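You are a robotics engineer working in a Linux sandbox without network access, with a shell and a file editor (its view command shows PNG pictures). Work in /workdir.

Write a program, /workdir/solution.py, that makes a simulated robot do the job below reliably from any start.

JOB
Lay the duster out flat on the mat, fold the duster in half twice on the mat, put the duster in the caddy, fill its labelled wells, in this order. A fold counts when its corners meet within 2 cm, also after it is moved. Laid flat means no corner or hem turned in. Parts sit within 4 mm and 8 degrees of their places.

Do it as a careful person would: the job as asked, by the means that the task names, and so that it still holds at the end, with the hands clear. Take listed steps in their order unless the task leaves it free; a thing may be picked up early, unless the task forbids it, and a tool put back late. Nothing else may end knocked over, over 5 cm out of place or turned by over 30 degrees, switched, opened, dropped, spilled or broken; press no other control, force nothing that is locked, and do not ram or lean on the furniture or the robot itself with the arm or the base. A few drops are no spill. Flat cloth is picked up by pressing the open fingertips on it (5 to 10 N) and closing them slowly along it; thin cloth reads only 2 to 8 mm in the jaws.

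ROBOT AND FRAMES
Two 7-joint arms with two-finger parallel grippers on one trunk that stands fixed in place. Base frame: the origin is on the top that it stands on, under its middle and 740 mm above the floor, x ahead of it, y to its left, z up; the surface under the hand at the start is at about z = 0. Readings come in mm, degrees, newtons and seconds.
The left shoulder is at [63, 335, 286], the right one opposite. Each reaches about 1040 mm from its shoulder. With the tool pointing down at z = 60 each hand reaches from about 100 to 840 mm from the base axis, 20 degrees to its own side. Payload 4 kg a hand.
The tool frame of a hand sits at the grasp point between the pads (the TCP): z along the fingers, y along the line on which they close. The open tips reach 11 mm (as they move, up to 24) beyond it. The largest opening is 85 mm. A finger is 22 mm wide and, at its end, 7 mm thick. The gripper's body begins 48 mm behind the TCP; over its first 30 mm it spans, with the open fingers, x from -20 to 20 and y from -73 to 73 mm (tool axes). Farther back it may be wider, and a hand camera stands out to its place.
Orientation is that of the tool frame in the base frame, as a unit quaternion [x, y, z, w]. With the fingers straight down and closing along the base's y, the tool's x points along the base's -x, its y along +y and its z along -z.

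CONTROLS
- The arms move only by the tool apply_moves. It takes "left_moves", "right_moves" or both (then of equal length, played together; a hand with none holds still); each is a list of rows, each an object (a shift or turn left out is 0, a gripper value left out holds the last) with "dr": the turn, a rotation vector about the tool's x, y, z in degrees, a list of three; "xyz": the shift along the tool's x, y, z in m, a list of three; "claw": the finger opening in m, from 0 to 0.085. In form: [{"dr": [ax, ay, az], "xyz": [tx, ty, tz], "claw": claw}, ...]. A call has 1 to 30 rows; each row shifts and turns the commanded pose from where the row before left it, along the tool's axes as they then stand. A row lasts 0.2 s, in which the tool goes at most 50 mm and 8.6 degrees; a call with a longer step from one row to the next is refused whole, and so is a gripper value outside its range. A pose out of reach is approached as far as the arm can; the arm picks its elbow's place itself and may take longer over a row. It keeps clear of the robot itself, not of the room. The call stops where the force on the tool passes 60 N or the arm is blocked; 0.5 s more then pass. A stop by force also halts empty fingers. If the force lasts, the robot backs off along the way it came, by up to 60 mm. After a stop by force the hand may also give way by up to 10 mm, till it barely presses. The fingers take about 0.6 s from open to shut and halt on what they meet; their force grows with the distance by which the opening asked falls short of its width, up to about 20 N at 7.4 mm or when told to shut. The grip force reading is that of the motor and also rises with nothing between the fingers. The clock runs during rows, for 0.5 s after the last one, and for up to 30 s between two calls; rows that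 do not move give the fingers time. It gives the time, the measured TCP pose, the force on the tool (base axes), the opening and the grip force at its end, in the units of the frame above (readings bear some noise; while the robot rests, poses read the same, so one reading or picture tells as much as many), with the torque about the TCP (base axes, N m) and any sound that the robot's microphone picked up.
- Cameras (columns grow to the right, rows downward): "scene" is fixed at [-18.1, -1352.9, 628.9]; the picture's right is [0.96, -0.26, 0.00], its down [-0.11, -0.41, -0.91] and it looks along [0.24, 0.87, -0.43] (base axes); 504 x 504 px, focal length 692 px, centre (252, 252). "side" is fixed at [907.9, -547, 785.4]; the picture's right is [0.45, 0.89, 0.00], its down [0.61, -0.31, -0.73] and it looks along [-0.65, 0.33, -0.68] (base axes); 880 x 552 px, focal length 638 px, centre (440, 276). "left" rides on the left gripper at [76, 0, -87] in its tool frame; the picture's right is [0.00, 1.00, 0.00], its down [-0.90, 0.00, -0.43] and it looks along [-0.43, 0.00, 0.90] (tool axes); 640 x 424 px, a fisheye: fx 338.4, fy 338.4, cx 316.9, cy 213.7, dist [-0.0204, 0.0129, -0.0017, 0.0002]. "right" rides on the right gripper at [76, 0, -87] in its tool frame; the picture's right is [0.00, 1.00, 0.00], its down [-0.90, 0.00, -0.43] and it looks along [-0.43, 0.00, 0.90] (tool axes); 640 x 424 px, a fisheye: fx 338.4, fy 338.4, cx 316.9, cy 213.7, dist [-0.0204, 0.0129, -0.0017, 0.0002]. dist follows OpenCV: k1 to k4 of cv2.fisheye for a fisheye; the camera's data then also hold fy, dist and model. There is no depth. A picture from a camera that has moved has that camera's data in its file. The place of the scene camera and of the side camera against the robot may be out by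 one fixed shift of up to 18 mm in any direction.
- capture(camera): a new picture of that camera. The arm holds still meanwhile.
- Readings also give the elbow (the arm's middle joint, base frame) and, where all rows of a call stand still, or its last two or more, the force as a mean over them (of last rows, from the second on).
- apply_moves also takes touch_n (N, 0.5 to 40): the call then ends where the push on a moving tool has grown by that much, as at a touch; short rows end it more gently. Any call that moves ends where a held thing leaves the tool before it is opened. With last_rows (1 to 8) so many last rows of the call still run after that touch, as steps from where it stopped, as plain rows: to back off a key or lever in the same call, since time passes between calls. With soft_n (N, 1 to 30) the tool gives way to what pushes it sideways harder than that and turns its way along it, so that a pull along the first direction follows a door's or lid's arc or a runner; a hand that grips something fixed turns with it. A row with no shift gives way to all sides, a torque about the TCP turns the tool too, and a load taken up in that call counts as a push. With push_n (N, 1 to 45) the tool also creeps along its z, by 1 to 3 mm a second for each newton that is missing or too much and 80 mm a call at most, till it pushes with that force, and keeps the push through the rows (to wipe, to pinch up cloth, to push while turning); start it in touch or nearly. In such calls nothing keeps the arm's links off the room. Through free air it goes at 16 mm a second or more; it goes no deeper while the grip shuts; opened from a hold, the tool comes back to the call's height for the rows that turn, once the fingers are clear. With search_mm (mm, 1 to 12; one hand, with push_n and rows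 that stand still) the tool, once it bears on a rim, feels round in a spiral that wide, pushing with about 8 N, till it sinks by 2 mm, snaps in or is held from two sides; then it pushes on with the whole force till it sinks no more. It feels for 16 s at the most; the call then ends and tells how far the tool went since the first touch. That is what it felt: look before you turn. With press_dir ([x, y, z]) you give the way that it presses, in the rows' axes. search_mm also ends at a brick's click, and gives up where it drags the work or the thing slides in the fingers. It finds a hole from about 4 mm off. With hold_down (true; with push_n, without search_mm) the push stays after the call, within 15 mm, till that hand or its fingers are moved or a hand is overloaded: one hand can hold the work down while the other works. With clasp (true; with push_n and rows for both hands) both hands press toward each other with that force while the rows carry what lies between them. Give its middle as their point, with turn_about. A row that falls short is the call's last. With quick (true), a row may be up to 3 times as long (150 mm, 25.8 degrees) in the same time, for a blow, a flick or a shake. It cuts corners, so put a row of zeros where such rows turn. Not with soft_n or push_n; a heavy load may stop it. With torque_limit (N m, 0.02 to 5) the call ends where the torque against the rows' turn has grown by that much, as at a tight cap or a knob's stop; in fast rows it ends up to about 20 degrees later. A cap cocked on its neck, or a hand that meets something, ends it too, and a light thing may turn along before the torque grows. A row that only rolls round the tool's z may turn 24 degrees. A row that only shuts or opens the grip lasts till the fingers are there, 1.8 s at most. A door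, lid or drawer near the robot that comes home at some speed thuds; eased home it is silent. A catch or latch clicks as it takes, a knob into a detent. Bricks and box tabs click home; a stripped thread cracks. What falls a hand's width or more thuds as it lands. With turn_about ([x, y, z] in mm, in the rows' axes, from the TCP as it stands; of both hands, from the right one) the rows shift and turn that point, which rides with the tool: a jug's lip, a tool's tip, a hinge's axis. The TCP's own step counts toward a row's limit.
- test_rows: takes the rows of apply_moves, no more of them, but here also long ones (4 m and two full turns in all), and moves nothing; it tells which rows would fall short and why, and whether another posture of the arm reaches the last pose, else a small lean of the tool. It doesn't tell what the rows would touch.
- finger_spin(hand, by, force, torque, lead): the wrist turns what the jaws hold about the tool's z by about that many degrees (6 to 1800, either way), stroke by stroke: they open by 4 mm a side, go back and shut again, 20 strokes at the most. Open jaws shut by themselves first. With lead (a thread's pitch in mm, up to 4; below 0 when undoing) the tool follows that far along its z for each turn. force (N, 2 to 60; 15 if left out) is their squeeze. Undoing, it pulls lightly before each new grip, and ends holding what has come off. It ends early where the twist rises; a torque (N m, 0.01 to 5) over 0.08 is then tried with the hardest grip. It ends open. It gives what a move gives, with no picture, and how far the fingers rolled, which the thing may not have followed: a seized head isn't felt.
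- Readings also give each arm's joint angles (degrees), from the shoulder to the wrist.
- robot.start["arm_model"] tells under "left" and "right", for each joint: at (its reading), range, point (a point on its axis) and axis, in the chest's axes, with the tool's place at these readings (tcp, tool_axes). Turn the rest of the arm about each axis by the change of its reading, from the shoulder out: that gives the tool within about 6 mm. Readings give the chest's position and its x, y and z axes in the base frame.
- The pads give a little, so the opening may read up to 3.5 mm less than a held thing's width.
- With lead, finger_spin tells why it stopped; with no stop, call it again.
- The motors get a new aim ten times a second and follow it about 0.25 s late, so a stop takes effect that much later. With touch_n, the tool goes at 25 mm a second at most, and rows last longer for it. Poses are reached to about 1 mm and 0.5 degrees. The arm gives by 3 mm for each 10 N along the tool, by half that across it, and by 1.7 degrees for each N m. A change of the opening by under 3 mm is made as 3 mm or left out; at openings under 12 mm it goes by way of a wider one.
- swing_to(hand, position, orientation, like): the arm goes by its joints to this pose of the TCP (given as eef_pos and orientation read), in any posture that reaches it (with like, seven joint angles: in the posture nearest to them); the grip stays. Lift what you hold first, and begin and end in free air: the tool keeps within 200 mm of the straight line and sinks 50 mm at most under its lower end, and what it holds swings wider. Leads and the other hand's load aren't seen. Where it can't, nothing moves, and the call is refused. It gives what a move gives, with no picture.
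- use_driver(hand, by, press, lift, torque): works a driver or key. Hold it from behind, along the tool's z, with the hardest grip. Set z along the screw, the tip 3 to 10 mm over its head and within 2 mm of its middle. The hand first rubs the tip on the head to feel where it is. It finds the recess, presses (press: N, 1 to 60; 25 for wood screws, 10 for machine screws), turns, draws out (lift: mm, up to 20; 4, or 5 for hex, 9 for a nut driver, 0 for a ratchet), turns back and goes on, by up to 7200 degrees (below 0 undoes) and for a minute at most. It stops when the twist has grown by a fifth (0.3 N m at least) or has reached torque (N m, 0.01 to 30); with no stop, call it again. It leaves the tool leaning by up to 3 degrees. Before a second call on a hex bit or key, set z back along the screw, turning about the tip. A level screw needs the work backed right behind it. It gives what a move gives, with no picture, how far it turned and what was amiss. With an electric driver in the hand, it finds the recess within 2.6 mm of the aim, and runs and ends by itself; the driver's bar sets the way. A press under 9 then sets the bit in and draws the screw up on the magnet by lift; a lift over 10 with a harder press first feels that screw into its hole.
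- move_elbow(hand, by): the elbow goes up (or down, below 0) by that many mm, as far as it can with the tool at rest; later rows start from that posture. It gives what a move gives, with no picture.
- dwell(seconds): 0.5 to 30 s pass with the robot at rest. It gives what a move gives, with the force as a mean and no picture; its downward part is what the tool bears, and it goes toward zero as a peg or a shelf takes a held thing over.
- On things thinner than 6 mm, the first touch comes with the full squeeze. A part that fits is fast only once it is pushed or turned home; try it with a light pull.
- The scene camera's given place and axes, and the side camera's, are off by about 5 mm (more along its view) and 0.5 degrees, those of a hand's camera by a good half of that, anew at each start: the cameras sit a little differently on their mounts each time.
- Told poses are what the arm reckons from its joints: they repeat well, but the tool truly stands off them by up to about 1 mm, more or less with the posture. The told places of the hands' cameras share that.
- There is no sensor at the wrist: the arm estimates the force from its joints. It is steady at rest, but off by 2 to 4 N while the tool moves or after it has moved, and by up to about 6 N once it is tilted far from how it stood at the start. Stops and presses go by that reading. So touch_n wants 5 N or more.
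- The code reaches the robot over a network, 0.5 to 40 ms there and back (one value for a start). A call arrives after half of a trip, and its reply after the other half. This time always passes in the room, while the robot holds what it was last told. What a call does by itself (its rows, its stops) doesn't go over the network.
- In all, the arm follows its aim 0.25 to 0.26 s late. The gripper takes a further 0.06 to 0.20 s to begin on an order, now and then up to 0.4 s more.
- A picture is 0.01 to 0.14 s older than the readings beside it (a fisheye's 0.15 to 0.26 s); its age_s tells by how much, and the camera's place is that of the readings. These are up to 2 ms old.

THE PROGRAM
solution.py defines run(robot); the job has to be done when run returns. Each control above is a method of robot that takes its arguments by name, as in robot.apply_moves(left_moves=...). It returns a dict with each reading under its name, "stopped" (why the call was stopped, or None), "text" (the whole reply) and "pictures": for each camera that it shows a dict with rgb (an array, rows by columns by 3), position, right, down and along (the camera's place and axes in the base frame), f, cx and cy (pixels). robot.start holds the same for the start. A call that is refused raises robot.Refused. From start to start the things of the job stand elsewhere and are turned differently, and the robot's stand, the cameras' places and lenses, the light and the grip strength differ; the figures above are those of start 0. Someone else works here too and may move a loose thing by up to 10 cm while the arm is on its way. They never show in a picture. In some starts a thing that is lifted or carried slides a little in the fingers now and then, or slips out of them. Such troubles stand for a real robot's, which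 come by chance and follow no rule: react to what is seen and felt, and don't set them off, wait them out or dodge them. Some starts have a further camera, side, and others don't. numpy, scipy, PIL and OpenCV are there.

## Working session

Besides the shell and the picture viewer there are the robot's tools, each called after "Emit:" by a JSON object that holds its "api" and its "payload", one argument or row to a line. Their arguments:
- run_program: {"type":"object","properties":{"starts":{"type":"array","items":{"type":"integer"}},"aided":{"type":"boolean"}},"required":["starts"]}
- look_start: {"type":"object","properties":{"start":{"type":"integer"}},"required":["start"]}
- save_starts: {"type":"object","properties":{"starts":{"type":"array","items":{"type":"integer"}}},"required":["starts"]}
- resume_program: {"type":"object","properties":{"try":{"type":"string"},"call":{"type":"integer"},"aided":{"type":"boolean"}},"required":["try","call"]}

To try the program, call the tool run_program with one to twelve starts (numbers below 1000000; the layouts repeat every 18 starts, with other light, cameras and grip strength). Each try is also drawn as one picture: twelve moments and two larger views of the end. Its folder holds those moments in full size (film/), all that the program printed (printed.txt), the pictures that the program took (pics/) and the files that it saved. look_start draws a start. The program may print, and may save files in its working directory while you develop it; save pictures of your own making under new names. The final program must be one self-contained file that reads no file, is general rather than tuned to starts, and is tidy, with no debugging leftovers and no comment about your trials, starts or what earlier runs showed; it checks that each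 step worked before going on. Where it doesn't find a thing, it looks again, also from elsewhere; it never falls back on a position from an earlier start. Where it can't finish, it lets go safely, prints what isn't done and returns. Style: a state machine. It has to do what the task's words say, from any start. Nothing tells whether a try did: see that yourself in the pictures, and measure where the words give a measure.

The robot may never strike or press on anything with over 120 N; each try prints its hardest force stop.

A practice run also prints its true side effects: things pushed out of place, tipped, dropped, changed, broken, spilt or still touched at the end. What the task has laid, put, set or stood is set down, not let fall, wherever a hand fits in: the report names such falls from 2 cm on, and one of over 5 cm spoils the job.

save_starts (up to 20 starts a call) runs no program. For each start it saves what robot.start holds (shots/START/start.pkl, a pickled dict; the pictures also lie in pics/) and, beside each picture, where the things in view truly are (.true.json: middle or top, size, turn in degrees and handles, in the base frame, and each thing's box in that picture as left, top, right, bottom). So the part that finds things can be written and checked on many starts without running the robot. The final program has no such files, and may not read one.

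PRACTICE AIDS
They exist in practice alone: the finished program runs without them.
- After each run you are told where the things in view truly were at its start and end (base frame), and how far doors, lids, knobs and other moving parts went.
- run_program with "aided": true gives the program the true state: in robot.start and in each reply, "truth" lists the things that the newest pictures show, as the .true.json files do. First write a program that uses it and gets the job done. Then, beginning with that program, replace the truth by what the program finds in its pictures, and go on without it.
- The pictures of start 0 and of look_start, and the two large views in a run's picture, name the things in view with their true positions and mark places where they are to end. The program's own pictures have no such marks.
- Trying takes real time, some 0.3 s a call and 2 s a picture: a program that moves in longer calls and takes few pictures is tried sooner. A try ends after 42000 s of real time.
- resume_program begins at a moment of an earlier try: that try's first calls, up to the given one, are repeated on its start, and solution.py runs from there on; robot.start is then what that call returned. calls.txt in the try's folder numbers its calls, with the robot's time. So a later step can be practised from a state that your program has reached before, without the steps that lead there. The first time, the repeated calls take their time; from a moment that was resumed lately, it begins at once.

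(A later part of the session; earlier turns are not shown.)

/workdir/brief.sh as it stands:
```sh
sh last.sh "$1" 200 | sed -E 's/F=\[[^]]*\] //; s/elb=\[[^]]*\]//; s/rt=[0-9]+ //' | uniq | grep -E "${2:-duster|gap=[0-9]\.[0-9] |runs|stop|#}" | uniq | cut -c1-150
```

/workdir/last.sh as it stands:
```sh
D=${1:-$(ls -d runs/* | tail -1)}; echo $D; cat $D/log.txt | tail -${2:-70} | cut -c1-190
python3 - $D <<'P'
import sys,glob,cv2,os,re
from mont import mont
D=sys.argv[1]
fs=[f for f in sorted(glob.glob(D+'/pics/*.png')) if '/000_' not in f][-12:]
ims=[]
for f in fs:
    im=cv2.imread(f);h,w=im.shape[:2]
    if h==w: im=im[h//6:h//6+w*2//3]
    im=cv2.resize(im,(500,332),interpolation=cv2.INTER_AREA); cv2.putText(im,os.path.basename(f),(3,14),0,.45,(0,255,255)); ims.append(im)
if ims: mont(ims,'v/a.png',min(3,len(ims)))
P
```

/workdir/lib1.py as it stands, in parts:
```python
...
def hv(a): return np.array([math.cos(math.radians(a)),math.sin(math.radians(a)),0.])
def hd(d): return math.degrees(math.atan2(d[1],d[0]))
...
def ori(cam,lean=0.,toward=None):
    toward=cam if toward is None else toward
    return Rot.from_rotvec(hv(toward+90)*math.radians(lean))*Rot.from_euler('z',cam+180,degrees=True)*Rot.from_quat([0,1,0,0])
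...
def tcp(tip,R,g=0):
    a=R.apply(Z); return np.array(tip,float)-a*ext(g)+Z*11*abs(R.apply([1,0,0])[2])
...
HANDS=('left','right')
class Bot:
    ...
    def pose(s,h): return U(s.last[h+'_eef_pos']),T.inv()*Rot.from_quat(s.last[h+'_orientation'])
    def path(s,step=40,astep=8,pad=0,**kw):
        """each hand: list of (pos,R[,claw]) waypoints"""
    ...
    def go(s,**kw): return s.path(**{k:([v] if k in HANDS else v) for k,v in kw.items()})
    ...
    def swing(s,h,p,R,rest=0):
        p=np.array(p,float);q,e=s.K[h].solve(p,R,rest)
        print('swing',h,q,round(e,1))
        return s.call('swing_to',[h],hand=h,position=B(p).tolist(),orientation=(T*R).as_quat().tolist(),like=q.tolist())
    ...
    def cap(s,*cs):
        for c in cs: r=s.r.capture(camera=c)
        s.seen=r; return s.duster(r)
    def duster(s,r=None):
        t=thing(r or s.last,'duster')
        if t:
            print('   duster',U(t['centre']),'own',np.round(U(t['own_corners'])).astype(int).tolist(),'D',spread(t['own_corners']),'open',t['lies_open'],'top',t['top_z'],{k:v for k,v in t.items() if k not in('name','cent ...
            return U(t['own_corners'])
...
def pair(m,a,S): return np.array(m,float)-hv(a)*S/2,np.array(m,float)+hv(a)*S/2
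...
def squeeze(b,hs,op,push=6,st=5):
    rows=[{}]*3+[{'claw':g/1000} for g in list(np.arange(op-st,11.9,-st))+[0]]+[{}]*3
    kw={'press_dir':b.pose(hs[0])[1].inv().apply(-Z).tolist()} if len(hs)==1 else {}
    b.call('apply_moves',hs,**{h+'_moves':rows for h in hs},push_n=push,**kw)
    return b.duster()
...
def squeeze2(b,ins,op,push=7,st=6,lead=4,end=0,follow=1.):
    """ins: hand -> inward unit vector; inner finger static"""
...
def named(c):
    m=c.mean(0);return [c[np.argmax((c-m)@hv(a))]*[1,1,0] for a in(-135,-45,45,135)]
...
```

View /workdir/v/a.png

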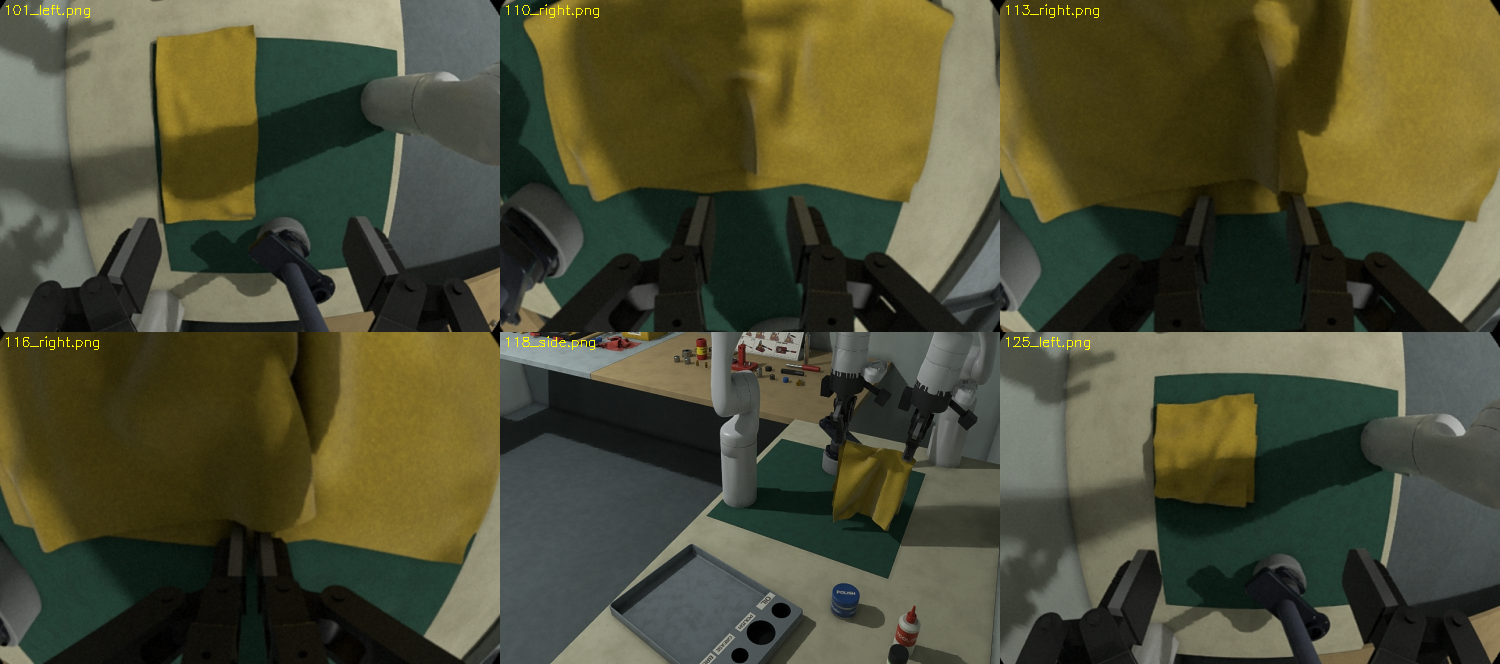

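```bash
cd /workdir && tail -14 runs/044_start4/log.txt | cut -c1-330; tail -22 runs/044_start4/calls.txt | cut -c1-150
```

```text
   duster [ 75.  134.4 116. ] own [[132, 75, 19], [78, 49, 26], [69, 50, 32], [66, 40, 62]] D (74, 86) open 0.09 top 211.0 {}
   duster [ 75.  134.4 116. ] own [[132, 74, 19], [76, 49, 26], [70, 50, 32], [66, 40, 62]] D (73, 85) open 0.09 top 211.0 {}
t=191.5 rt=22 l [ 13.7 208.9  60. ] F=[1.5, -0.2, 3.1] gap=2.0 g=24.5 J=[ 25  34 -33 145 -31 -23 -61] elb=[-125  359  636] 
t=191.5 rt=22 r [ 7.4 49.9 54.3] F=[0.3, -0.6, 1.0] gap=2.0 g=24.7 J=[ 72  38 -26 124  42  50 -86] elb=[ 15  39 617] 
   duster [ 86.3 134.4  17. ] own [[194, 53, 11], [177, 47, 3], [111, 54, 3], [121, 46, 8]] D (83, 84) open 0.25 top 53.0 {}
t=192.8 rt=3 l [ 14.2 209.   59.8] F=[1.7, -0.3, 2.8] gap=36.1 g=0.2 J=[ 25  34 -33 145 -30 -23 -61] elb=[-125  359  636] 
t=192.8 rt=3 r [ 7.1 48.9 54.2] F=[-0.1, -0.5, 0.8] gap=36.1 g=0.0 J=[ 72  38 -26 124  42  50 -86] elb=[ 15  39 617] 
   duster [ 85.6 135.1  12. ] own [[195, 52, 11], [177, 47, 3], [111, 54, 3], [122, 45, 8]] D (84, 85) open 0.26 top 31.0 {}
t=194.0 rt=1 l [-10.1 222.5 134.5] F=[1.2, 0.4, 0.9] gap=59.9 g=0.0 J=[ 20  13 -30 144 -44   1 -48] elb=[-264  315  697] 
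t=194.0 rt=1 r [-18.4  49.2 128.7] F=[-0.1, -0.2, -0.1] gap=59.9 g=0.0 J=[ 70  30 -31 118  33  63 -78] elb=[ 44  -6 653] 
   duster [ 85.6 135.1  12. ] own [[195, 52, 11], [177, 47, 3], [111, 54, 3], [122, 45, 8]] D (84, 85) open 0.26 top 31.0 {}
t=197.2 rt=2 r [329.2  61.9 251.6] F=[0.2, -0.5, 0.6] gap=59.9 g=0.1 J=[  0  14  -7 102   1  74  -7] elb=[ 200 -128  694] 
t=200.4 rt=2 l [ 60.1  59.7 379.6] F=[-0.3, -0.9, 0.9] gap=85.1 g=0.1 J=[ 65  12 -15  81  10  78 -36] elb=[-257  245  697] 
   duster [ 85.6 135.1  12. ] own [[195, 52, 11], [177, 47, 3], [111, 54, 3], [122, 45, 8]] D (84, 85) open 0.26 top 31.0 {}
77 154.4 s capture
78 157.5 s apply_moves
79 159.1 s apply_moves
80 167.2 s apply_moves
81 167.9 s apply_moves
82 169.1 s apply_moves
83 170.3 s apply_moves
84 171.2 s apply_moves
85 171.3 s capture
86 173.3 s apply_moves
87 175.2 s apply_moves
88 175.2 s capture
89 183.9 s apply_moves
90 183.9 s capture
91 186.2 s apply_moves
92 186.2 s capture
93 191.5 s apply_moves
94 192.8 s apply_moves
95 194.0 s apply_moves
96 197.2 s apply_moves
97 200.4 s apply_moves
98 200.4 s capture
```

View /workdir/runs/044_start4/pics/118_side.png

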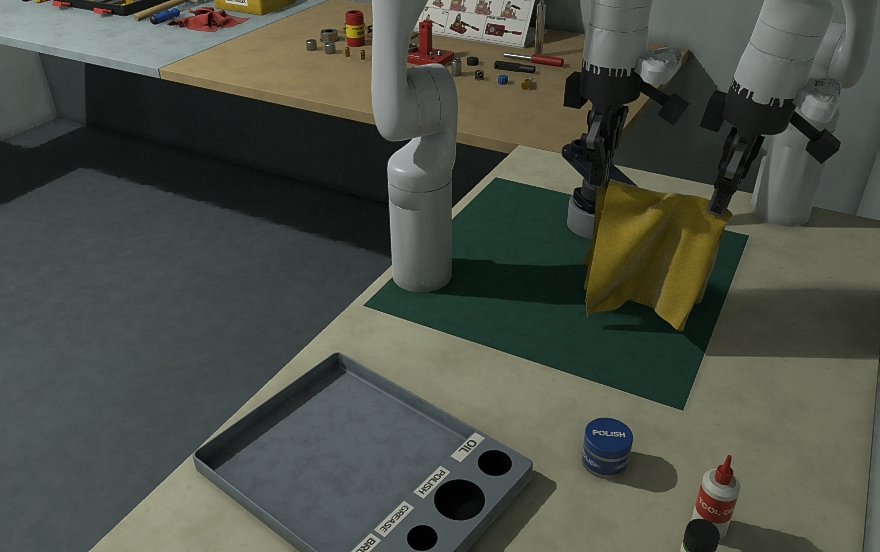

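```bash
cd /workdir && for r in 033 034 035 036 037 038; do echo "== $r"; sh brief.sh runs/${r}_start4 | sed -E 's/J=.*//' | cut -c1-125 | tail -16; done; cat e27.py e29.py e31.py
```

```text
== 033
runs/033_start4
   duster [ 88.4 136.5   5. ] own [[274, 217, 1], [264, 226, 11], [-84, 221, 4], [-84, 214, 3]] open 0.51 top 20.0 {}
t=168.0 l [252.3 199.8  26.4] gap=2.0 g=25.4 
   duster [ 88.4 135.1   5. ] own [[252, 197, 1], [244, 207, 16], [-83, 223, 4], [-83, 215, 3]] open 0.5 top 19.0 {}
t=171.8 r [253.   66.2  26.2] gap=2.5 g=24.8 
   duster [ 93.3 131.5   5. ] own [[252, 197, 1], [244, 207, 16], [-77, 218, 4], [-78, 211, 3]] open 0.49 top 18.0 {}
t=174.8 l [ 90.  198.8 151.3] gap=2.0 g=24.7 
t=174.8 r [ 89.3  67.2 153.2] gap=2.5 g=24.4 
   duster [ 47.4 128.   35. ] own [[163, 80, 3], [91, 209, 139], [-78, 218, 4], [-79, 211, 3]] open 0.33 top 141.0 {}
t=177.1 l [-18.6 203.7  88.9] gap=1.7 g=24.8 
t=177.1 r [-18.6  65.7  86.7] gap=2.5 g=25.1 
   duster [ 14.1 125.9  14. ] own [[111, 98, 5], [-11, 212, 76], [-78, 218, 4], [-79, 211, 3]] open 0.26 top 76.0 {}
   duster [ 12.  126.6   9. ] own [[110, 99, 5], [-7, 209, 12], [-79, 218, 4], [-79, 211, 3]] open 0.26 top 50.0 {}
== 034
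runs/034_start4
   duster [ 88.4 136.5   5. ] own [[274, 217, 1], [264, 226, 11], [-84, 221, 4], [-84, 214, 3]] open 0.51 top 20.0 {}
t=168.8 l [221.7 207.2  29.8] gap=2.8 g=6.9 
t=168.8 r [220.4  71.2  28.5] gap=2.0 g=7.4 
   duster [ 89.1 137.2   6. ] own [[234, 216, 4], [223, 218, 17], [-76, 228, 4], [-77, 220, 3]] open 0.48 top 31.0 {}
t=171.3 l [ 88.5 208.9 140. ] gap=2.8 g=6.4 
t=171.3 r [ 89.1  69.6 140.9] gap=2.0 g=6.6 
   duster [ 56.6 134.4  27. ] own [[214, 107, 3], [89, 221, 127], [-78, 228, 4], [-78, 221, 3]] open 0.37 top 142.0 {}
t=173.8 l [-39.7 208.7  46. ] gap=2.8 g=6.6 
t=173.8 r [-39.   70.5  43.4] gap=2.0 g=7.2 
   duster [ 17.  135.8  10. ] own [[136, 105, 3], [-39, 220, 33], [-78, 228, 4], [-78, 220, 3]] open 0.28 top 47.0 {}
   duster [ 17.  135.8   9. ] own [[138, 105, 3], [-38, 221, 25], [-79, 228, 4], [-79, 221, 3]] open 0.28 top 33.0 {}
   duster [ 17.  135.8   9. ] own [[137, 106, 3], [-71, 222, 20], [-82, 226, 4], [-79, 221, 3]] open 0.29 top 33.0 {}
== 035
runs/035_start4
   duster [ 17.  135.8   9. ] own [[137, 106, 3], [-71, 222, 20], [-82, 226, 4], [-79, 221, 3]] open 0.29 top 33.0 {}
t=189.4 l [108.3 103.   28.3] gap=5.6 g=4.4 
   duster [ 17.7 135.1   9. ] own [[110, 105, 3], [-71, 221, 20], [-82, 226, 4], [-79, 221, 3]] open 0.28 top 38.0 {}
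t=192.5 l [ 18.7 189.9 152.8] gap=2.0 g=24.8 
   duster [ 13.4 143.5  19. ] own [[20, 191, 124], [-73, 220, 22], [-82, 226, 4], [-79, 221, 3]] open 0.28 top 137.0 {}
t=194.7 l [-64.  204.   45.5] gap=2.0 g=24.4 
   duster [  3.5 143.5   8. ] own [[-63, 204, 17], [-83, 219, 14], [-85, 226, 5], [-81, 220, 3]] open 0.27 top 36.0 {}
   duster [  4.9 143.5   8. ] own [[-51, 216, 30], [-80, 220, 19], [-85, 226, 5], [-81, 220, 4]] open 0.27 top 32.0 {}
   duster [  4.9 143.5   8. ] own [[-64, 228, 26], [-80, 220, 18], [-85, 225, 6], [-81, 220, 4]] open 0.27 top 32.0 {}
== 036
t=206.9 l [-68.8 214.   30.3] gap=0.0 g=19.9 
   duster [  4.9 143.5   8. ] own [[-70, 234, 18], [-86, 218, 5], [-84, 226, 4], [-81, 220, 3]] open 0.28 top 32.0 {}
   duster [  4.9 143.5   8. ] own [[-68, 235, 22], [-82, 219, 16], [-86, 226, 6], [-81, 220, 4]] open 0.28 top 31.0 {}
t=217.9 l [-46.5 213.1  31.1] gap=1.7 g=24.4 
   duster [  1.4 148.5   8. ] own [[-65, 218, 19], [-78, 217, 11], [-79, 223, 5], [-77, 218, 3]] open 0.26 top 35.0 {}
t=219.4 l [-62.  200.9  32.5] gap=1.7 g=24.8 
   duster [ -2.8 147.1   9. ] own [[-80, 209, 21], [-88, 219, 7], [-87, 227, 5], [-83, 221, 3]] open 0.25 top 38.0 {}
   duster [ -0.7 146.4   7. ] own [[-90, 230, 16], [-91, 221, 7], [-90, 228, 5], [-86, 222, 3]] open 0.26 top 29.0 {}
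   duster [ -0.7 146.4   7. ] own [[-86, 226, 23], [-89, 221, 11], [-90, 228, 5], [-86, 222, 3]] open 0.26 top 29.0 {}
t=233.5 r [72.9 73.8 29.4] gap=0.0 g=17.4 
   duster [ -0.  147.1   7. ] own [[-78, 226, 28], [-84, 223, 16], [-88, 230, 4], [-85, 223, 3]] open 0.26 top 28.0 {}
t=234.6 r [83.5 74.9 82.9] gap=0.0 g=17.2 
   duster [ -0.  147.1   7. ] own [[-78, 226, 28], [-84, 223, 16], [-88, 230, 4], [-85, 223, 3]] open 0.26 top 28.0 {}
t=241.1 r [ 545.2 -173.    62.1] gap=0.0 g=16.6 
t=241.8 r [ 553.7 -184.9   51.5] gap=0.0 g=17.2 
   duster [ -0.  147.1   7. ] own [[-78, 226, 28], [-84, 223, 16], [-88, 230, 4], [-85, 223, 3]] open 0.26 top 28.0 {}
== 037
runs/037_start4
   duster [ 88.4 136.5   5. ] own [[274, 217, 1], [264, 226, 11], [-84, 221, 4], [-84, 214, 3]] open 0.51 top 20.0 {}
t=175.3 l [241.2 214.   28.3] gap=0.0 g=20.2 
t=175.3 r [247.2  60.7  26.3] gap=0.0 g=20.3 
   duster [101.1 139.3   5. ] own [[288, 216, 3], [279, 223, 6], [-68, 231, 4], [-69, 224, 3]] open 0.52 top 17.0 {}
t=180.2 l [-34.9 218.4  38.7] gap=0.0 g=19.8 
t=180.2 r [11.5 81.7 78.3] gap=0.0 g=20.4 
   duster [101.1 139.3   5. ] own [[288, 217, 3], [278, 224, 4], [-68, 231, 4], [-69, 224, 3]] open 0.52 top 17.0 {}
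t=189.2 l [273.6 233.7  26.5] gap=0.0 g=20.1 
   duster [101.8 142.8   4. ] own [[282, 230, 0], [274, 235, 0], [-68, 231, 4], [-69, 223, 3]] open 0.52 top 17.0 {}
t=194.8 l [-36.8 217.9  42.5] gap=0.0 g=20.5 
t=194.8 r [-51.5  60.   44. ] gap=0.0 g=20.9 
   duster [101.8 142.8   5. ] own [[285, 228, 1], [274, 236, 4], [-68, 231, 4], [-69, 223, 3]] open 0.52 top 17.0 {}
== 038
runs/038_start4
   duster [101.8 142.8   5. ] own [[285, 228, 1], [274, 236, 4], [-68, 231, 4], [-69, 223, 3]] open 0.52 top 17.0 {}
t=213.2 l [230.9 224.9  28.6] gap=2.8 g=2.7 
t=213.2 r [234.5  66.3  28.3] gap=4.8 g=24.9 
   duster [ 98.3 143.5   5. ] own [[281, 221, 1], [246, 231, 2], [-69, 231, 4], [-69, 224, 3]] open 0.49 top 20.0 {}
t=218.3 l [-37.1 219.2  40.5] gap=2.8 g=3.2 
t=218.3 r [23.3 87.7 77.3] gap=4.5 g=25.3 
   duster [ 27.6 145.   12. ] own [[128, 127, 22], [-24, 223, 8], [-76, 231, 4], [-75, 225, 3]] open 0.29 top 67.0 {}
   duster [ 27.6 145.   12. ] own [[129, 127, 21], [-23, 225, 8], [-75, 231, 4], [-75, 225, 3]] open 0.29 top 67.0 {}
t=226.7 l [102.2 165.   29.8] gap=2.5 g=24.9 
   duster [ 29.  147.8  12. ] own [[115, 169, 9], [-21, 225, 8], [-76, 230, 4], [-75, 223, 3]] open 0.28 top 67.0 {}
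t=231.0 l [-43.4 217.4  42.9] gap=2.5 g=25.1 
t=231.0 r [-34.1  65.6  44.8] gap=4.5 g=24.7 
   duster [  9.9 145.7  10. ] own [[-42, 232, 23], [31, 158, 7], [-79, 229, 4], [-78, 223, 3]] open 0.26 top 38.0 {}
   duster [  9.9 145.7   9. ] own [[-44, 232, 18], [30, 158, 6], [-80, 228, 4], [-78, 223, 3]] open 0.26 top 30.0 {}
   duster [  9.2 145.    8. ] own [[-60, 231, 17], [30, 157, 7], [-82, 228, 5], [-78, 223, 4]] open 0.26 top 31.0 {}
def run(robot):
    b=Bot(robot)
    c=b.duster(robot.start)
    RL=ori(90,8);RR=ori(90)
    op=60;ue=268;ins=49
    def W(*ws,op=0,c=None):
        o={'left':[],'right':[]}
        for u,z in ws:
            o['left'].append((tcp([u,205,z],RL,op),RL,c));o['right'].append((tcp([u,70,z],RR,op),RR,c))
        return o
    u0=ue-ins+op/2
    b.go(right=([u0,50,150],RR,op))
    b.swing('left',[u0,225,150],RL)
    b.path(**W((u0,50),(u0,8),op=op,c=op))
    rows={h:[{}]*3 for h in HANDS};g0=op
    for g in list(range(op-6,11,-6))+[0]:
        for h in HANDS: rows[h].append({'claw':g/1000,'xyz':loc(b,h,hv(180)*(g0-g)/2)})
        g0=g
    b.call('apply_moves',HANDS,left_moves=rows['left']+[{}]*3,right_moves=rows['right']+[{}]*3,push_n=6);b.duster()
    b.cap('left','right')
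    a=ue-ins;e=-84+45
    b.path(**W((a-25,35),(a-80,88),((a+e)/2,118)),step=20)
    b.cap('side','left')
    b.path(**W((e+80,92),(e+25,45),(e,20)),step=20)
    b.cap('side','left','right')
    b.go(left=(None,None,30),right=(None,None,30),pad=1);b.duster()
    b.cap('left')
    b.go(left=(b.pose('left')[0]+[0,10,80],None),right=(b.pose('right')[0]+[10,5,80],None))
    b.cap('left','right')
    b.go(right=([330,60,250],ori(45,10)),left=([0,200,250],ori(0)))
    top(b)
def run(robot):
    b=Bot(robot)
    c=b.duster(robot.start)
    R=ori(45)
    p=np.array([-70,214,0.])
    b.path(left=[(p+Z*150,R,0),(tcp(p+Z*14,R),R)])
    b.call('apply_moves',['left'],left_moves=[{}]*12,push_n=8);b.duster()
    b.go(left=(p+Z*110,R,30),pad=2);c=b.duster()
    b.cap('left')
    t=c[0]*[1,1,0]
    pinch2(b,'left',t-hv(135)*30,R,30,push=5,zs=10)
    b.cap('left')
    q=b.pose('left')[0];d=np.array([-83,222,0])-t
    b.path(left=[(q+Z*12,None),(q+d+Z*12,None),(q+d+Z*2,None)],step=10);b.duster()
    b.go(left=(None,None,34),pad=1);b.duster()
    b.go(left=(q+Z*90,None));b.duster()
    b.cap('left')
    b.go(left=([-80,230,400],ori(0,-5),85))
    Oc=np.array([99,48,0]);out=-45
    R=ori(45,6,out)
    b.go(right=(Oc+[0,0,130],R,50))
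    b.cap('right')
    edgegrip(b,'right',Oc,out,R,50,38,zs=8)
    b.cap('right')
    p=Oc-hv(out)*38
    def W(*ws): return [(tcp(w[:3],ori(*w[3:])),ori(*w[3:])) for w in ws]
    b.path(right=W((p[0]+10,p[1],60,45),(200,40,120,40,10,-50),(330,20,130,34,15,-56)),step=20)
    b.cap('side','left')
    m=np.array([497,-100,0]);d=hv(-56)
    ws=[]
    for s,z,l in[(-60,120,15),(20,80,20),(92,30,25)]:
        q=m+d*s;ws.append((q[0],q[1],z,34,l,-56))
    b.path(right=W(*ws),step=20)
    b.cap('side','right')
    b.go(right=(None,None,30),pad=1);b.duster()
    b.go(right=(b.pose('right')[0]+[15,-20,80],None,60))
    b.go(right=([470,-100,260],ori(20)))
    b.cap('side','right')
def run(robot):
    b=Bot(robot)
    c=b.duster(robot.start)
    op=40
    l0=c[1][:2]-[23,13];r0=np.array([279-23,50+15.])
    b.go(right=([250,50,150],ori(90),op),left=([0,200,300],ori(20)))
    b.swing('left',[245,235,150],ori(90,8))
    b.cap('right')
    RL=ori2(90,8,2,0);RR=ori2(90,0,2,0)
    b.path(left=[(tcp([*l0,z],RL,op),RL,op) for z in(50,8)],right=[(tcp([*r0,z],RR,op),RR,op) for z in(50,8)])
    c=squeeze2(b,{h:hv(180) for h in HANDS},op,8)
    b.cap('left','right')
    if min(b.last[h+'_finger_gap'] for h in HANDS)<.8: return
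    T=(c[2]+c[3])/2;lf=T[:2]+[34,-13]
    b.path(left=WP((215,220,40,90,8),(160,215,100,90,8),(100,212,130,90,8),(25,212,90,90,8),(lf[0]+15,lf[1],45,90,8),(*lf,16,90,8)),
           right=WP((220,65,40,90),(170,68,95,90),(120,72,125,90),(65,78,100,90),(38,86,75,90),(25,90,55,90)),step=20)
    b.cap('side','left')
    b.go(left=(None,None,30),pad=1);b.duster()
    b.path(left=WP((lf[0],lf[1]+10,100,90,12),op=30));c=b.cap('left')
    p=c[0][:2];hn=hd(np.r_[p-[5,75],0]);en=hn-90
    print('hem normal',hn)
    b.path(left=WP((80,200,130,60,15),(*p,100,hn,15),op=30,c=op));b.cap('left')
    q=p-hv(en)[:2]*23-hv(hn)[:2]*15
    b.path(left=WP((*q,40,hn,10),(*q,6,hn,10),op=op))
    c=squeeze2(b,{'left':-hv(en)},op,8)
    b.cap('left')
    if min(b.last[h+'_finger_gap'] for h in HANDS)<.8: return
    T=(c[2]+c[3])/2;lf=T[:2]+[34,-13];rf=np.array([-68+34,66.])
    b.path(left=WP((q[0]-15,q[1]+30,60,hn+15,15),(100,205,135,75,12),(25,212,100,90,8),(lf[0]+15,lf[1],50,90,8),(*lf,20,90,8)),
           right=WP((25,82,65,90),(25,72,80,90),(5,68,65,90),(rf[0]+10,rf[1],40,90),(*rf,20,90)),step=20)
    b.cap('side','left','right')
    b.go(left=(None,None,30),right=(None,None,26),pad=1);b.duster()
    b.go(left=(b.pose('left')[0]+[0,10,80],None),right=(b.pose('right')[0]+[5,5,80],None))
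    b.cap('right')
    b.go(right=([330,60,250],ori(45,10)),left=([0,200,250],ori(0)))
    top(b)
```

```bash
cd /workdir && cat > e38.py <<'E'
def run(robot):
    b=Bot(robot)
    p=np.array([360,175,32.]);R=ori(58,35)
    b.swing('right',p+Z*130,R);b.go(right=(None,None,78))
    b.go(right=(p,R));b.go(right=(None,None,0),pad=3)
    q=np.array([640,180,32.]);R2=ori(36,35)
    b.path(right=[(p+Z*60,R),(q+Z*60,R2),(q,R2)]);b.go(right=(None,None,78),pad=2)
    b.path(right=[(q+Z*200,R2),([400,100,250],ori(90,30,0),70)])
    RL=ori(165);op=40
    b.swing('left',[220,214,170],RL)
    b.path(left=[(tcp([220,214,60],RL,op),RL,op),(tcp([220,214,9],RL,op),RL)])
    squeeze2(b,{'left':hv(255)},op,push=6,lead=0,follow=.5)
    RL=ori(175,22)
    b.go(left=(tcp([205,175,110],RL),RL),step=20);b.duster()
    R=ori(160,50,0)
    b.path(right=[([340,165,130],R,80)],step=30)
    b.cap('right','side')
    b.go(right=([285,165,85],R,80),step=20)
    b.cap('right')
    b.go(right=([240,165,58],R,80),step=15);b.duster()
    b.cap('right','side')
    b.go(right=(None,None,22),pad=1);b.duster()
    b.cap('right')
    R=ori(135,50,0)
    b.go(right=([238,125,35],R),left=(tcp([205,190,145],RL),RL),step=12);b.duster()
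    b.cap('right','side')
    b.go(right=(None,None,0),pad=2);b.duster()
    b.cap('right','side')
E
cat lib1.py e38.py > solution.py
```

```text
(no output)
```

Emit:
{"api": "resume_program", "payload": {
  "try": "021_start4",
  "call": 77,
  "aided": true
}}

```text
start 4: the program ran to its end; ended at 189 s after 27 calls; force stops 0; side effects: duster is still touched; picture: runs/045_start4/film.png
truly, at the start (base frame, mm): duster middle [393.0, -526.0, 17.0], its own corners [[247.0, -512.0, 12.0], [364.0, -676.0, 5.0], [498.0, -587.0, 5.0], [402.0, -381.0, 5.0]], 34% lying open; mat top [110.0, -103.0, 2.0], turned 45.0 degrees; caddy top [391.0, -525.0, 4.0], turned 34.0 degrees; caddy middle [423.0, -503.0, 13.0], turned -56.0 degrees; tool oil dropper middle [174.0, -436.0, 54.0], turned -32.0 degrees; polish tin middle [396.0, -254.0, 23.0], turned 71.0 degrees; grease stick middle [266.0, -404.0, 40.0], turned 110.0 degrees; round brush middle [287.0, -322.0, 53.0], turned -50.0 degrees; deep twenty-four socket middle [585.0, -682.0, 33.0], turned -57.0 degrees; spark plug socket middle [641.0, -623.0, 32.0], turned -66.0 degrees; short thirty-two socket middle [524.0, -744.0, 19.0], turned 151.0 degrees; tall socket extension middle [639.0, -740.0, 63.0], turned -75.0 degrees; deep eighteen socket middle [576.0, -797.0, 33.0], turned 165.0 degrees; drive adaptor middle [705.0, -565.0, 20.0], turned -58.0 degrees; deep twenty-seven socket middle [699.0, -679.0, 33.0], turned -60.0 degrees; short twenty-four socket middle [756.0, -619.0, 19.0], turned 175.0 degrees
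truly, at the end (base frame, mm): duster middle [290.0, -70.0, 40.0], its own corners [[390.0, -210.0, 65.0], [375.0, -224.0, 28.0], [118.0, -25.0, 3.0], [119.0, -36.0, 6.0]], 38% lying open; mat top [110.0, -103.0, 2.0], turned 45.0 degrees; caddy top [391.0, -525.0, 4.0], turned 34.0 degrees; caddy middle [423.0, -503.0, 13.0], turned -56.0 degrees; tool oil dropper middle [601.0, -171.0, 54.0], turned 146.0 degrees; polish tin middle [589.0, -347.0, 23.0], turned 52.0 degrees; grease stick middle [652.0, -227.0, 40.0], turned -96.0 degrees; round brush middle [708.0, -276.0, 53.0], turned 85.0 degrees
```

```bash
cd /workdir && sh brief.sh "" . | tail -28
```

```text
swing right [ 12.7  51.8   0.1  62.8   0.1 100.4   0.4] 0.0
t=156.9 r [360.6 175.  162.1] gap=60.5 g=0.1 J=[ 13  52   0  63   0 100   0]  
t=158.0 r [360.1 175.2 161.9] gap=78.4 g=0.1 J=[ 13  52   0  63   0 100   0]  
t=159.3 r [360.1 175.4  32.4] gap=78.4 g=0.0 J=[12 62  0 67  0 86  0]  
t=161.0 r [359.8 175.3  32.3] gap=52.9 g=25.0 J=[12 62  0 67  0 86  0]  
t=163.0 r [523.  176.6  90.9] gap=52.9 g=24.6 J=[ -1  77   3  20  -2 118   3]  
t=164.3 r [521.8 176.8  91.2] gap=78.7 g=0.1 J=[ -1  76   3  21  -2 118   2]  
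t=165.0 r [524.1 176.2  94.3] gap=78.7 g=0.0 J=[ -1  76   3  21  -2 118   3]  
swing left [  50.7   40.9    0.2   72.3   -0.1   66.7 -170.5] 0.0
t=172.5 l [220.1 214.3 169.5] gap=85.1 g=0.1 J=[  51   41    1   72    0   67 -170]  
t=174.0 l [220.3 214.1  31.6] gap=39.5 g=0.2 J=[  56   52   10   80  -10   50 -163]  
t=176.7 l [218.5 205.1  28.7] gap=4.8 g=2.6 J=[  58   52   10   81  -11   48 -164]  
   duster [ 75.  137.2   5. ] own [[260, 54, 12], [255, 59, 1], [-98, 53, 3], [-91, 48, 7]] D (358, 358) open 0.5 top 19.0 {}
t=178.4 l [194.9 175.7 134.2] gap=2.5 g=24.8 J=[  75   32   27  107  -31   25 -157]  
   duster [ 88.4 139.3  24. ] own [[271, 117, 16], [276, 82, 1], [-78, 56, 3], [-71, 49, 7]] D (355, 355) open 0.42 top 131.0 {}
t=182.1 r [339.8 165.5 129.9] gap=78.7 g=0.0 J=[-26  61 -40  76  -3  85 108]  
   duster [ 88.4 139.3  24. ] own [[271, 117, 16], [276, 82, 1], [-78, 56, 3], [-71, 49, 7]] D (355, 355) open 0.42 top 131.0 {}
t=183.4 r [284.8 164.   84.9] gap=78.7 g=0.0 J=[-25  62 -40  87  -3  73 108]  
   duster [ 88.4 139.3  24. ] own [[271, 117, 16], [276, 82, 1], [-78, 56, 3], [-71, 49, 7]] D (355, 355) open 0.42 top 131.0 {}
t=184.8 r [240.2 165.8  58.1] gap=78.7 g=0.0 J=[-23  64 -41  93  -3  64 108]  
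   duster [ 87.7 140.   24. ] own [[269, 118, 17], [275, 83, 1], [-78, 56, 3], [-71, 49, 7]] D (355, 355) open 0.42 top 131.0 {}
t=186.3 r [240.5 165.8  58.2] gap=22.4 g=0.0 J=[-23  64 -41  93  -3  64 108]  
   duster [ 89.8 145.   24. ] own [[272, 136, 20], [279, 97, 1], [-74, 55, 3], [-64, 49, 6]] D (355, 355) open 0.42 top 131.0 {}
t=187.6 l [196.4 190.6 172. ] gap=2.5 g=24.9 J=[  76   29   32  104  -28   31 -159]  
t=187.6 r [238.  124.9  34.8] gap=22.4 g=0.1 J=[-23  62 -32 100  -8  60  93]  
   duster [103.9 150.6  40. ] own [[274, 125, 61], [278, 110, 21], [-50, 60, 3], [-42, 54, 6]] D (332, 335) open 0.38 top 169.0 {}
t=189.4 r [238.  124.9  35. ] gap=2.0 g=24.6 J=[-23  62 -32 100  -8  60  93]  
   duster [103.9 150.6  40. ] own [[274, 122, 65], [273, 102, 28], [-49, 61, 3], [-41, 54, 6]] D (329, 335) open 0.38 top 169.0 {}
```

View /workdir/v/a.png

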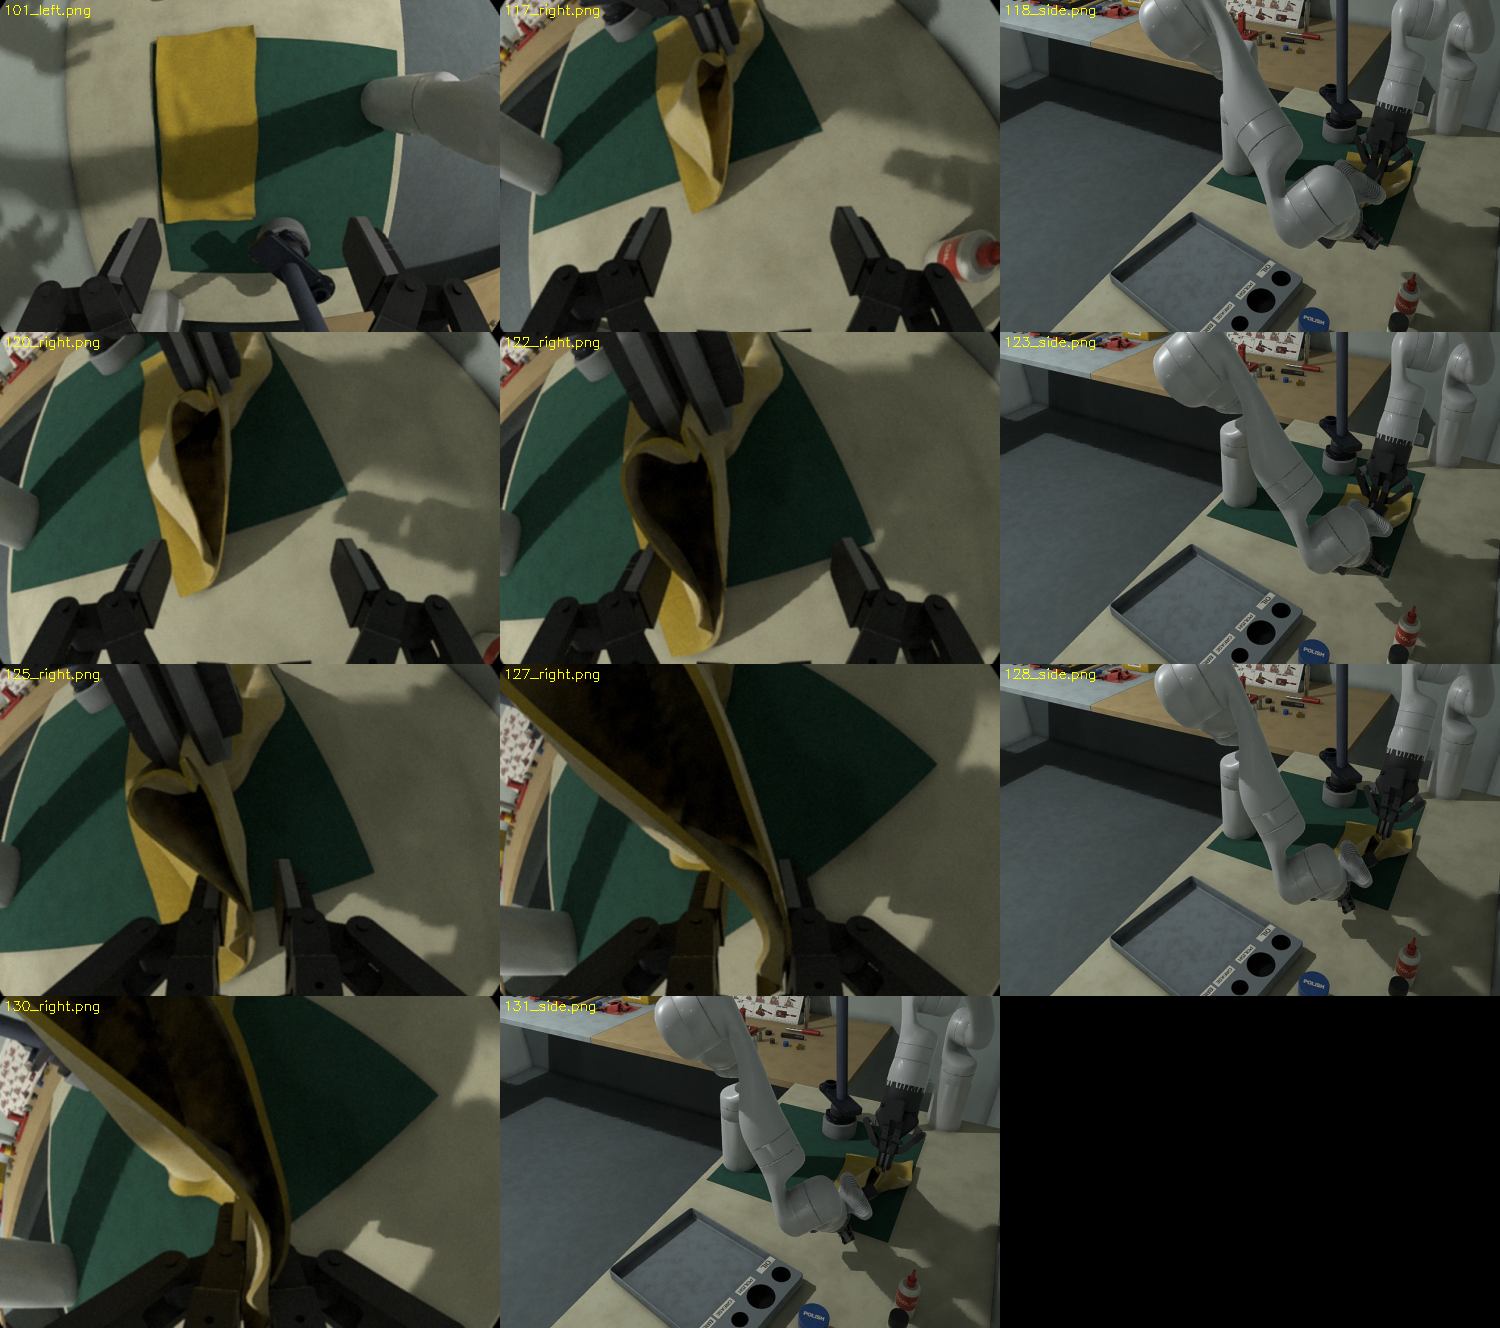

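```bash
cd /workdir && cat > e39.py <<'E'
def run(robot):
    b=Bot(robot)
    c=b.duster(robot.start)
    b.go(left=([-60,150,300],ori(0)))
    p=np.array([360,175,32.]);R=ori(58,35)
    b.swing('right',p+Z*130,R);b.go(right=(None,None,78))
    b.go(right=(p,R));b.go(right=(None,None,0),pad=3)
    q=np.array([520,200,32.]);R2=ori(45,10)
    b.path(right=[(p+Z*40,R),(q+Z*40,R),(q,R)]);b.go(right=(None,None,78),pad=2)
    b.path(right=[(q+Z*120,R),([300,100,250],ori(0),36)])
    A,Bc,C,D=named(c)
    l0=(A+D)/2;r0=(Bc+C)/2;a=hd(r0-l0);e=hv(a)
    l0=l0+e*45;r0=r0-e*24;S=np.linalg.norm(r0-l0);m=(l0+r0)/2
    R=ori(a)
    b.go(left=(l0+[20,20,170],R,36),right=(r0+Z*150,R,36))
    b.path(left=[(tcp(l0+Z*6,R,36),R)],right=[(tcp(r0+Z*6,R,36),R)])
    squeeze(b,HANDS,36)
    R=ori(0)
    def W(*ws):
        o={'left':[],'right':[]}
        for u,v,z in ws:
            l,r=pair([u,v,z],0,S-2);o['left'].append((tcp(l,R),R));o['right'].append((tcp(r,R),R))
        return o
    b.path(**W((105,m[1],100),(110,m[1],195)),step=25);b.duster()
    b.path(**W((110,35,190),(110,75,135),(110,150,65),(110,208,12)),step=20);b.duster()
    ur=110+S/2-1
    b.go(left=(None,None,36),right=(tcp([ur,208,12],ori(0,20)),ori(0,20)),pad=1)
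    b.go(left=(b.pose('left')[0]+[0,0,150],None,40));b.duster()
    RL=ori(175,20);ul=ur-36
    b.swing('left',[ul-90,208,170],RL)
    b.cap('left')
    b.path(left=[(tcp([ul-20,208,70],RL),RL),(tcp([ul,208,11],RL),RL)],step=25)
    b.cap('left')
    b.go(left=(None,None,0),pad=2);b.duster()
    b.go(right=(None,None,30),pad=1)
    R=ori(160,50,0)
    b.go(right=([340,180,130],ori(0,20),80))
    b.go(left=(tcp([ul-10,175,110],RL),RL),step=20);b.duster()
    b.swing('right',[390,165,140],R)
    b.cap('right','side')
E
cat lib1.py e39.py > solution.py
```

```text
(no output)
```

Emit:
{"api": "resume_program", "payload": {
  "try": "013_start4",
  "call": 62,
  "aided": true
}}

```text
start 4: the program ran to its end; ended at 186 s after 26 calls; force stops 0; side effects: duster is still touched; picture: runs/046_start4/film.png
truly, at the start (base frame, mm): duster middle [393.0, -526.0, 17.0], its own corners [[247.0, -512.0, 12.0], [364.0, -676.0, 5.0], [498.0, -587.0, 5.0], [402.0, -381.0, 5.0]], 34% lying open; mat top [110.0, -103.0, 2.0], turned 45.0 degrees; caddy top [391.0, -525.0, 4.0], turned 34.0 degrees; caddy middle [423.0, -503.0, 13.0], turned -56.0 degrees; tool oil dropper middle [174.0, -436.0, 54.0], turned -32.0 degrees; polish tin middle [396.0, -254.0, 23.0], turned 71.0 degrees; grease stick middle [266.0, -404.0, 40.0], turned 110.0 degrees; round brush middle [287.0, -322.0, 53.0], turned -50.0 degrees; deep twenty-four socket middle [585.0, -682.0, 33.0], turned -57.0 degrees; spark plug socket middle [641.0, -623.0, 32.0], turned -66.0 degrees; short thirty-two socket middle [524.0, -744.0, 19.0], turned 151.0 degrees; tall socket extension middle [639.0, -740.0, 63.0], turned -75.0 degrees; deep eighteen socket middle [576.0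, -797.0, 33.0], turned 165.0 degrees; drive adaptor middle [705.0, -565.0, 20.0], turned -58.0 degrees; deep twenty-seven socket middle [699.0, -679.0, 33.0], turned -60.0 degrees; short twenty-four socket middle [756.0, -619.0, 19.0], turned 175.0 degrees
truly, at the end (base frame, mm): duster middle [292.0, -76.0, 32.0], its own corners [[408.0, -216.0, 4.0], [395.0, -215.0, 1.0], [127.0, -3.0, 3.0], [123.0, -24.0, 4.0]], 37% lying open; mat top [110.0, -103.0, 2.0], turned 45.0 degrees; caddy top [391.0, -525.0, 4.0], turned 34.0 degrees; caddy middle [423.0, -503.0, 13.0], turned -56.0 degrees; tool oil dropper middle [601.0, -171.0, 54.0], turned 146.0 degrees; polish tin middle [616.0, -317.0, 23.0], turned 65.0 degrees; grease stick middle [652.0, -227.0, 40.0], turned -96.0 degrees; round brush middle [767.0, -304.0, 14.0], turned 64.0 degrees; drive adaptor middle [705.0, -565.0, 20.0], turned -58.0 degrees; spark plug socket middle [641.0, -623.0, 32.0], turned -66.0 degrees; deep twenty-four socket middle [585.0, -682.0, 33.0], turned -57.0 degrees
```

```bash
cd /workdir && sh brief.sh "" . | tail -32; tail -3 $(ls -d runs/* | tail -1)/calls.txt
```

```text
t=142.2 r [520.5 198.5  93.6] gap=78.4 g=0.0 J=[  5  77  14  18  -6 118  14]  
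t=145.1 l [-24.   65.9 169.7] gap=36.1 g=0.1 J=[ 76  19  -2 111   2  50 -32]  
t=145.1 r [233.1  32.6 149.1] gap=35.6 g=0.1 J=[ 53   8  38 135  -8  39 -57]  
t=146.6 l [-43.5  46.5  29.3] gap=36.1 g=0.1 J=[ 80  36  -2 120   2  24 -36]  
t=146.6 r [234.2  32.5  29.1] gap=35.6 g=0.1 J=[ 29  30  13 142 -37  10 -29]  
t=150.7 l [-42.6  46.3  27.4] gap=2.0 g=24.7 J=[ 80  36  -2 120   2  23 -36]  
t=150.7 r [233.9  32.5  27.5] gap=2.5 g=24.1 J=[ 28  30  12 143 -38  10 -28]  
   duster [80.6 42.4  5. ] own [[256, -127, 9], [267, 192, 1], [-87, 209, 3], [-92, -115, 4]] D (480, 480) open 0.91 top 28.0 {}
t=152.8 l [-28.   40.2 217.3] gap=2.0 g=24.8 J=[ 78  17  -3 104   1  59 -37]  
t=152.8 r [247.1  40.4 218.5] gap=2.5 g=24.6 J=[ 56   0  39 125   0  55 -63]  
   duster [ 94.8  36.8 113. ] own [[278, 26, 35], [272, 41, 31], [-77, 53, 31], [-67, 18, 29]] D (356, 356) open 0.1 top 207.0 {}
t=156.3 l [-28.4 208.6  37.1] gap=2.0 g=25.5 J=[ 54  32  -2 130   3  18 -14]  
t=156.3 r [246.2 207.3  35.2] gap=2.5 g=24.6 J=[ 46  40  26 112 -30  35 -44]  
   duster [ 92.6 135.1   5. ] own [[279, 47, 7], [269, 53, 1], [-85, 61, 3], [-76, 44, 3]] D (364, 364) open 0.5 top 32.0 {}
t=157.6 l [-28.2 208.7  37.3] gap=36.1 g=0.0 J=[ 55  32  -2 130   4  19 -15]  
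t=157.6 r [256.1 208.   38.2] gap=2.5 g=25.0 J=[ 25  44  16 102 -36  52 -30]  
t=158.9 l [-28.  208.3 187.2] gap=40.0 g=0.2 J=[ 53  11  -4 119   2  50 -13]  
   duster [ 93.3 135.8   6. ] own [[281, 50, 4], [270, 57, 1], [-84, 62, 3], [-74, 45, 4]] D (365, 365) open 0.5 top 35.0 {}
swing left [ 53.5  19.3   0.3 115.6   2.4  25.1 174.7] 0.0
t=168.7 l [121.5 207.7 169.4] gap=40.0 g=0.1 J=[ 48  20  -7 115   9  25 169]  
   duster [ 93.3 135.8   6. ] own [[281, 50, 4], [270, 57, 1], [-84, 62, 3], [-74, 45, 4]] D (365, 365) open 0.5 top 35.0 {}
t=170.6 l [204.  209.4  37.6] gap=40.0 g=0.1 J=[ 47  42  -7 107  28  12 152]  
   duster [ 93.3 135.8   6. ] own [[281, 50, 4], [270, 57, 1], [-84, 62, 3], [-74, 45, 4]] D (365, 365) open 0.5 top 35.0 {}
t=172.1 l [203.9 209.4  37.9] gap=2.0 g=24.8 J=[ 47  42  -7 107  28  12 152]  
   duster [ 96.9 142.1   6. ] own [[285, 67, 6], [273, 65, 1], [-78, 63, 3], [-65, 47, 4]] D (363, 363) open 0.47 top 37.0 {}
t=173.4 r [255.9 208.1  38.2] gap=30.5 g=0.0 J=[ 25  44  16 102 -36  52 -30]  
t=175.2 r [340.5 179.5 130.2] gap=80.1 g=0.1 J=[ 18  38  22  94 -29  69 -29]  
t=176.9 l [193.7 176.1 137.6] gap=2.0 g=24.8 J=[ 45  32 -15 104  23  27 154]  
   duster [109.6 147.8  32. ] own [[291, 131, 4], [281, 122, 1], [-59, 83, 3], [-47, 65, 4]] D (353, 353) open 0.37 top 137.0 {}
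swing right [ -9.5  57.6  -0.1  65.7 -26.8  99.7 130.4] 0.0
t=185.6 r [390.1 165.1 140.4] gap=80.1 g=0.0 J=[-11  58  -4  66 -25  99 129]  
   duster [109.6 147.8  32. ] own [[291, 131, 4], [281, 122, 1], [-59, 83, 3], [-47, 65, 4]] D (353, 353) open 0.37 top 136.0 {}
86 185.6 s swing_to
87 185.6 s capture
88 185.6 s capture
```

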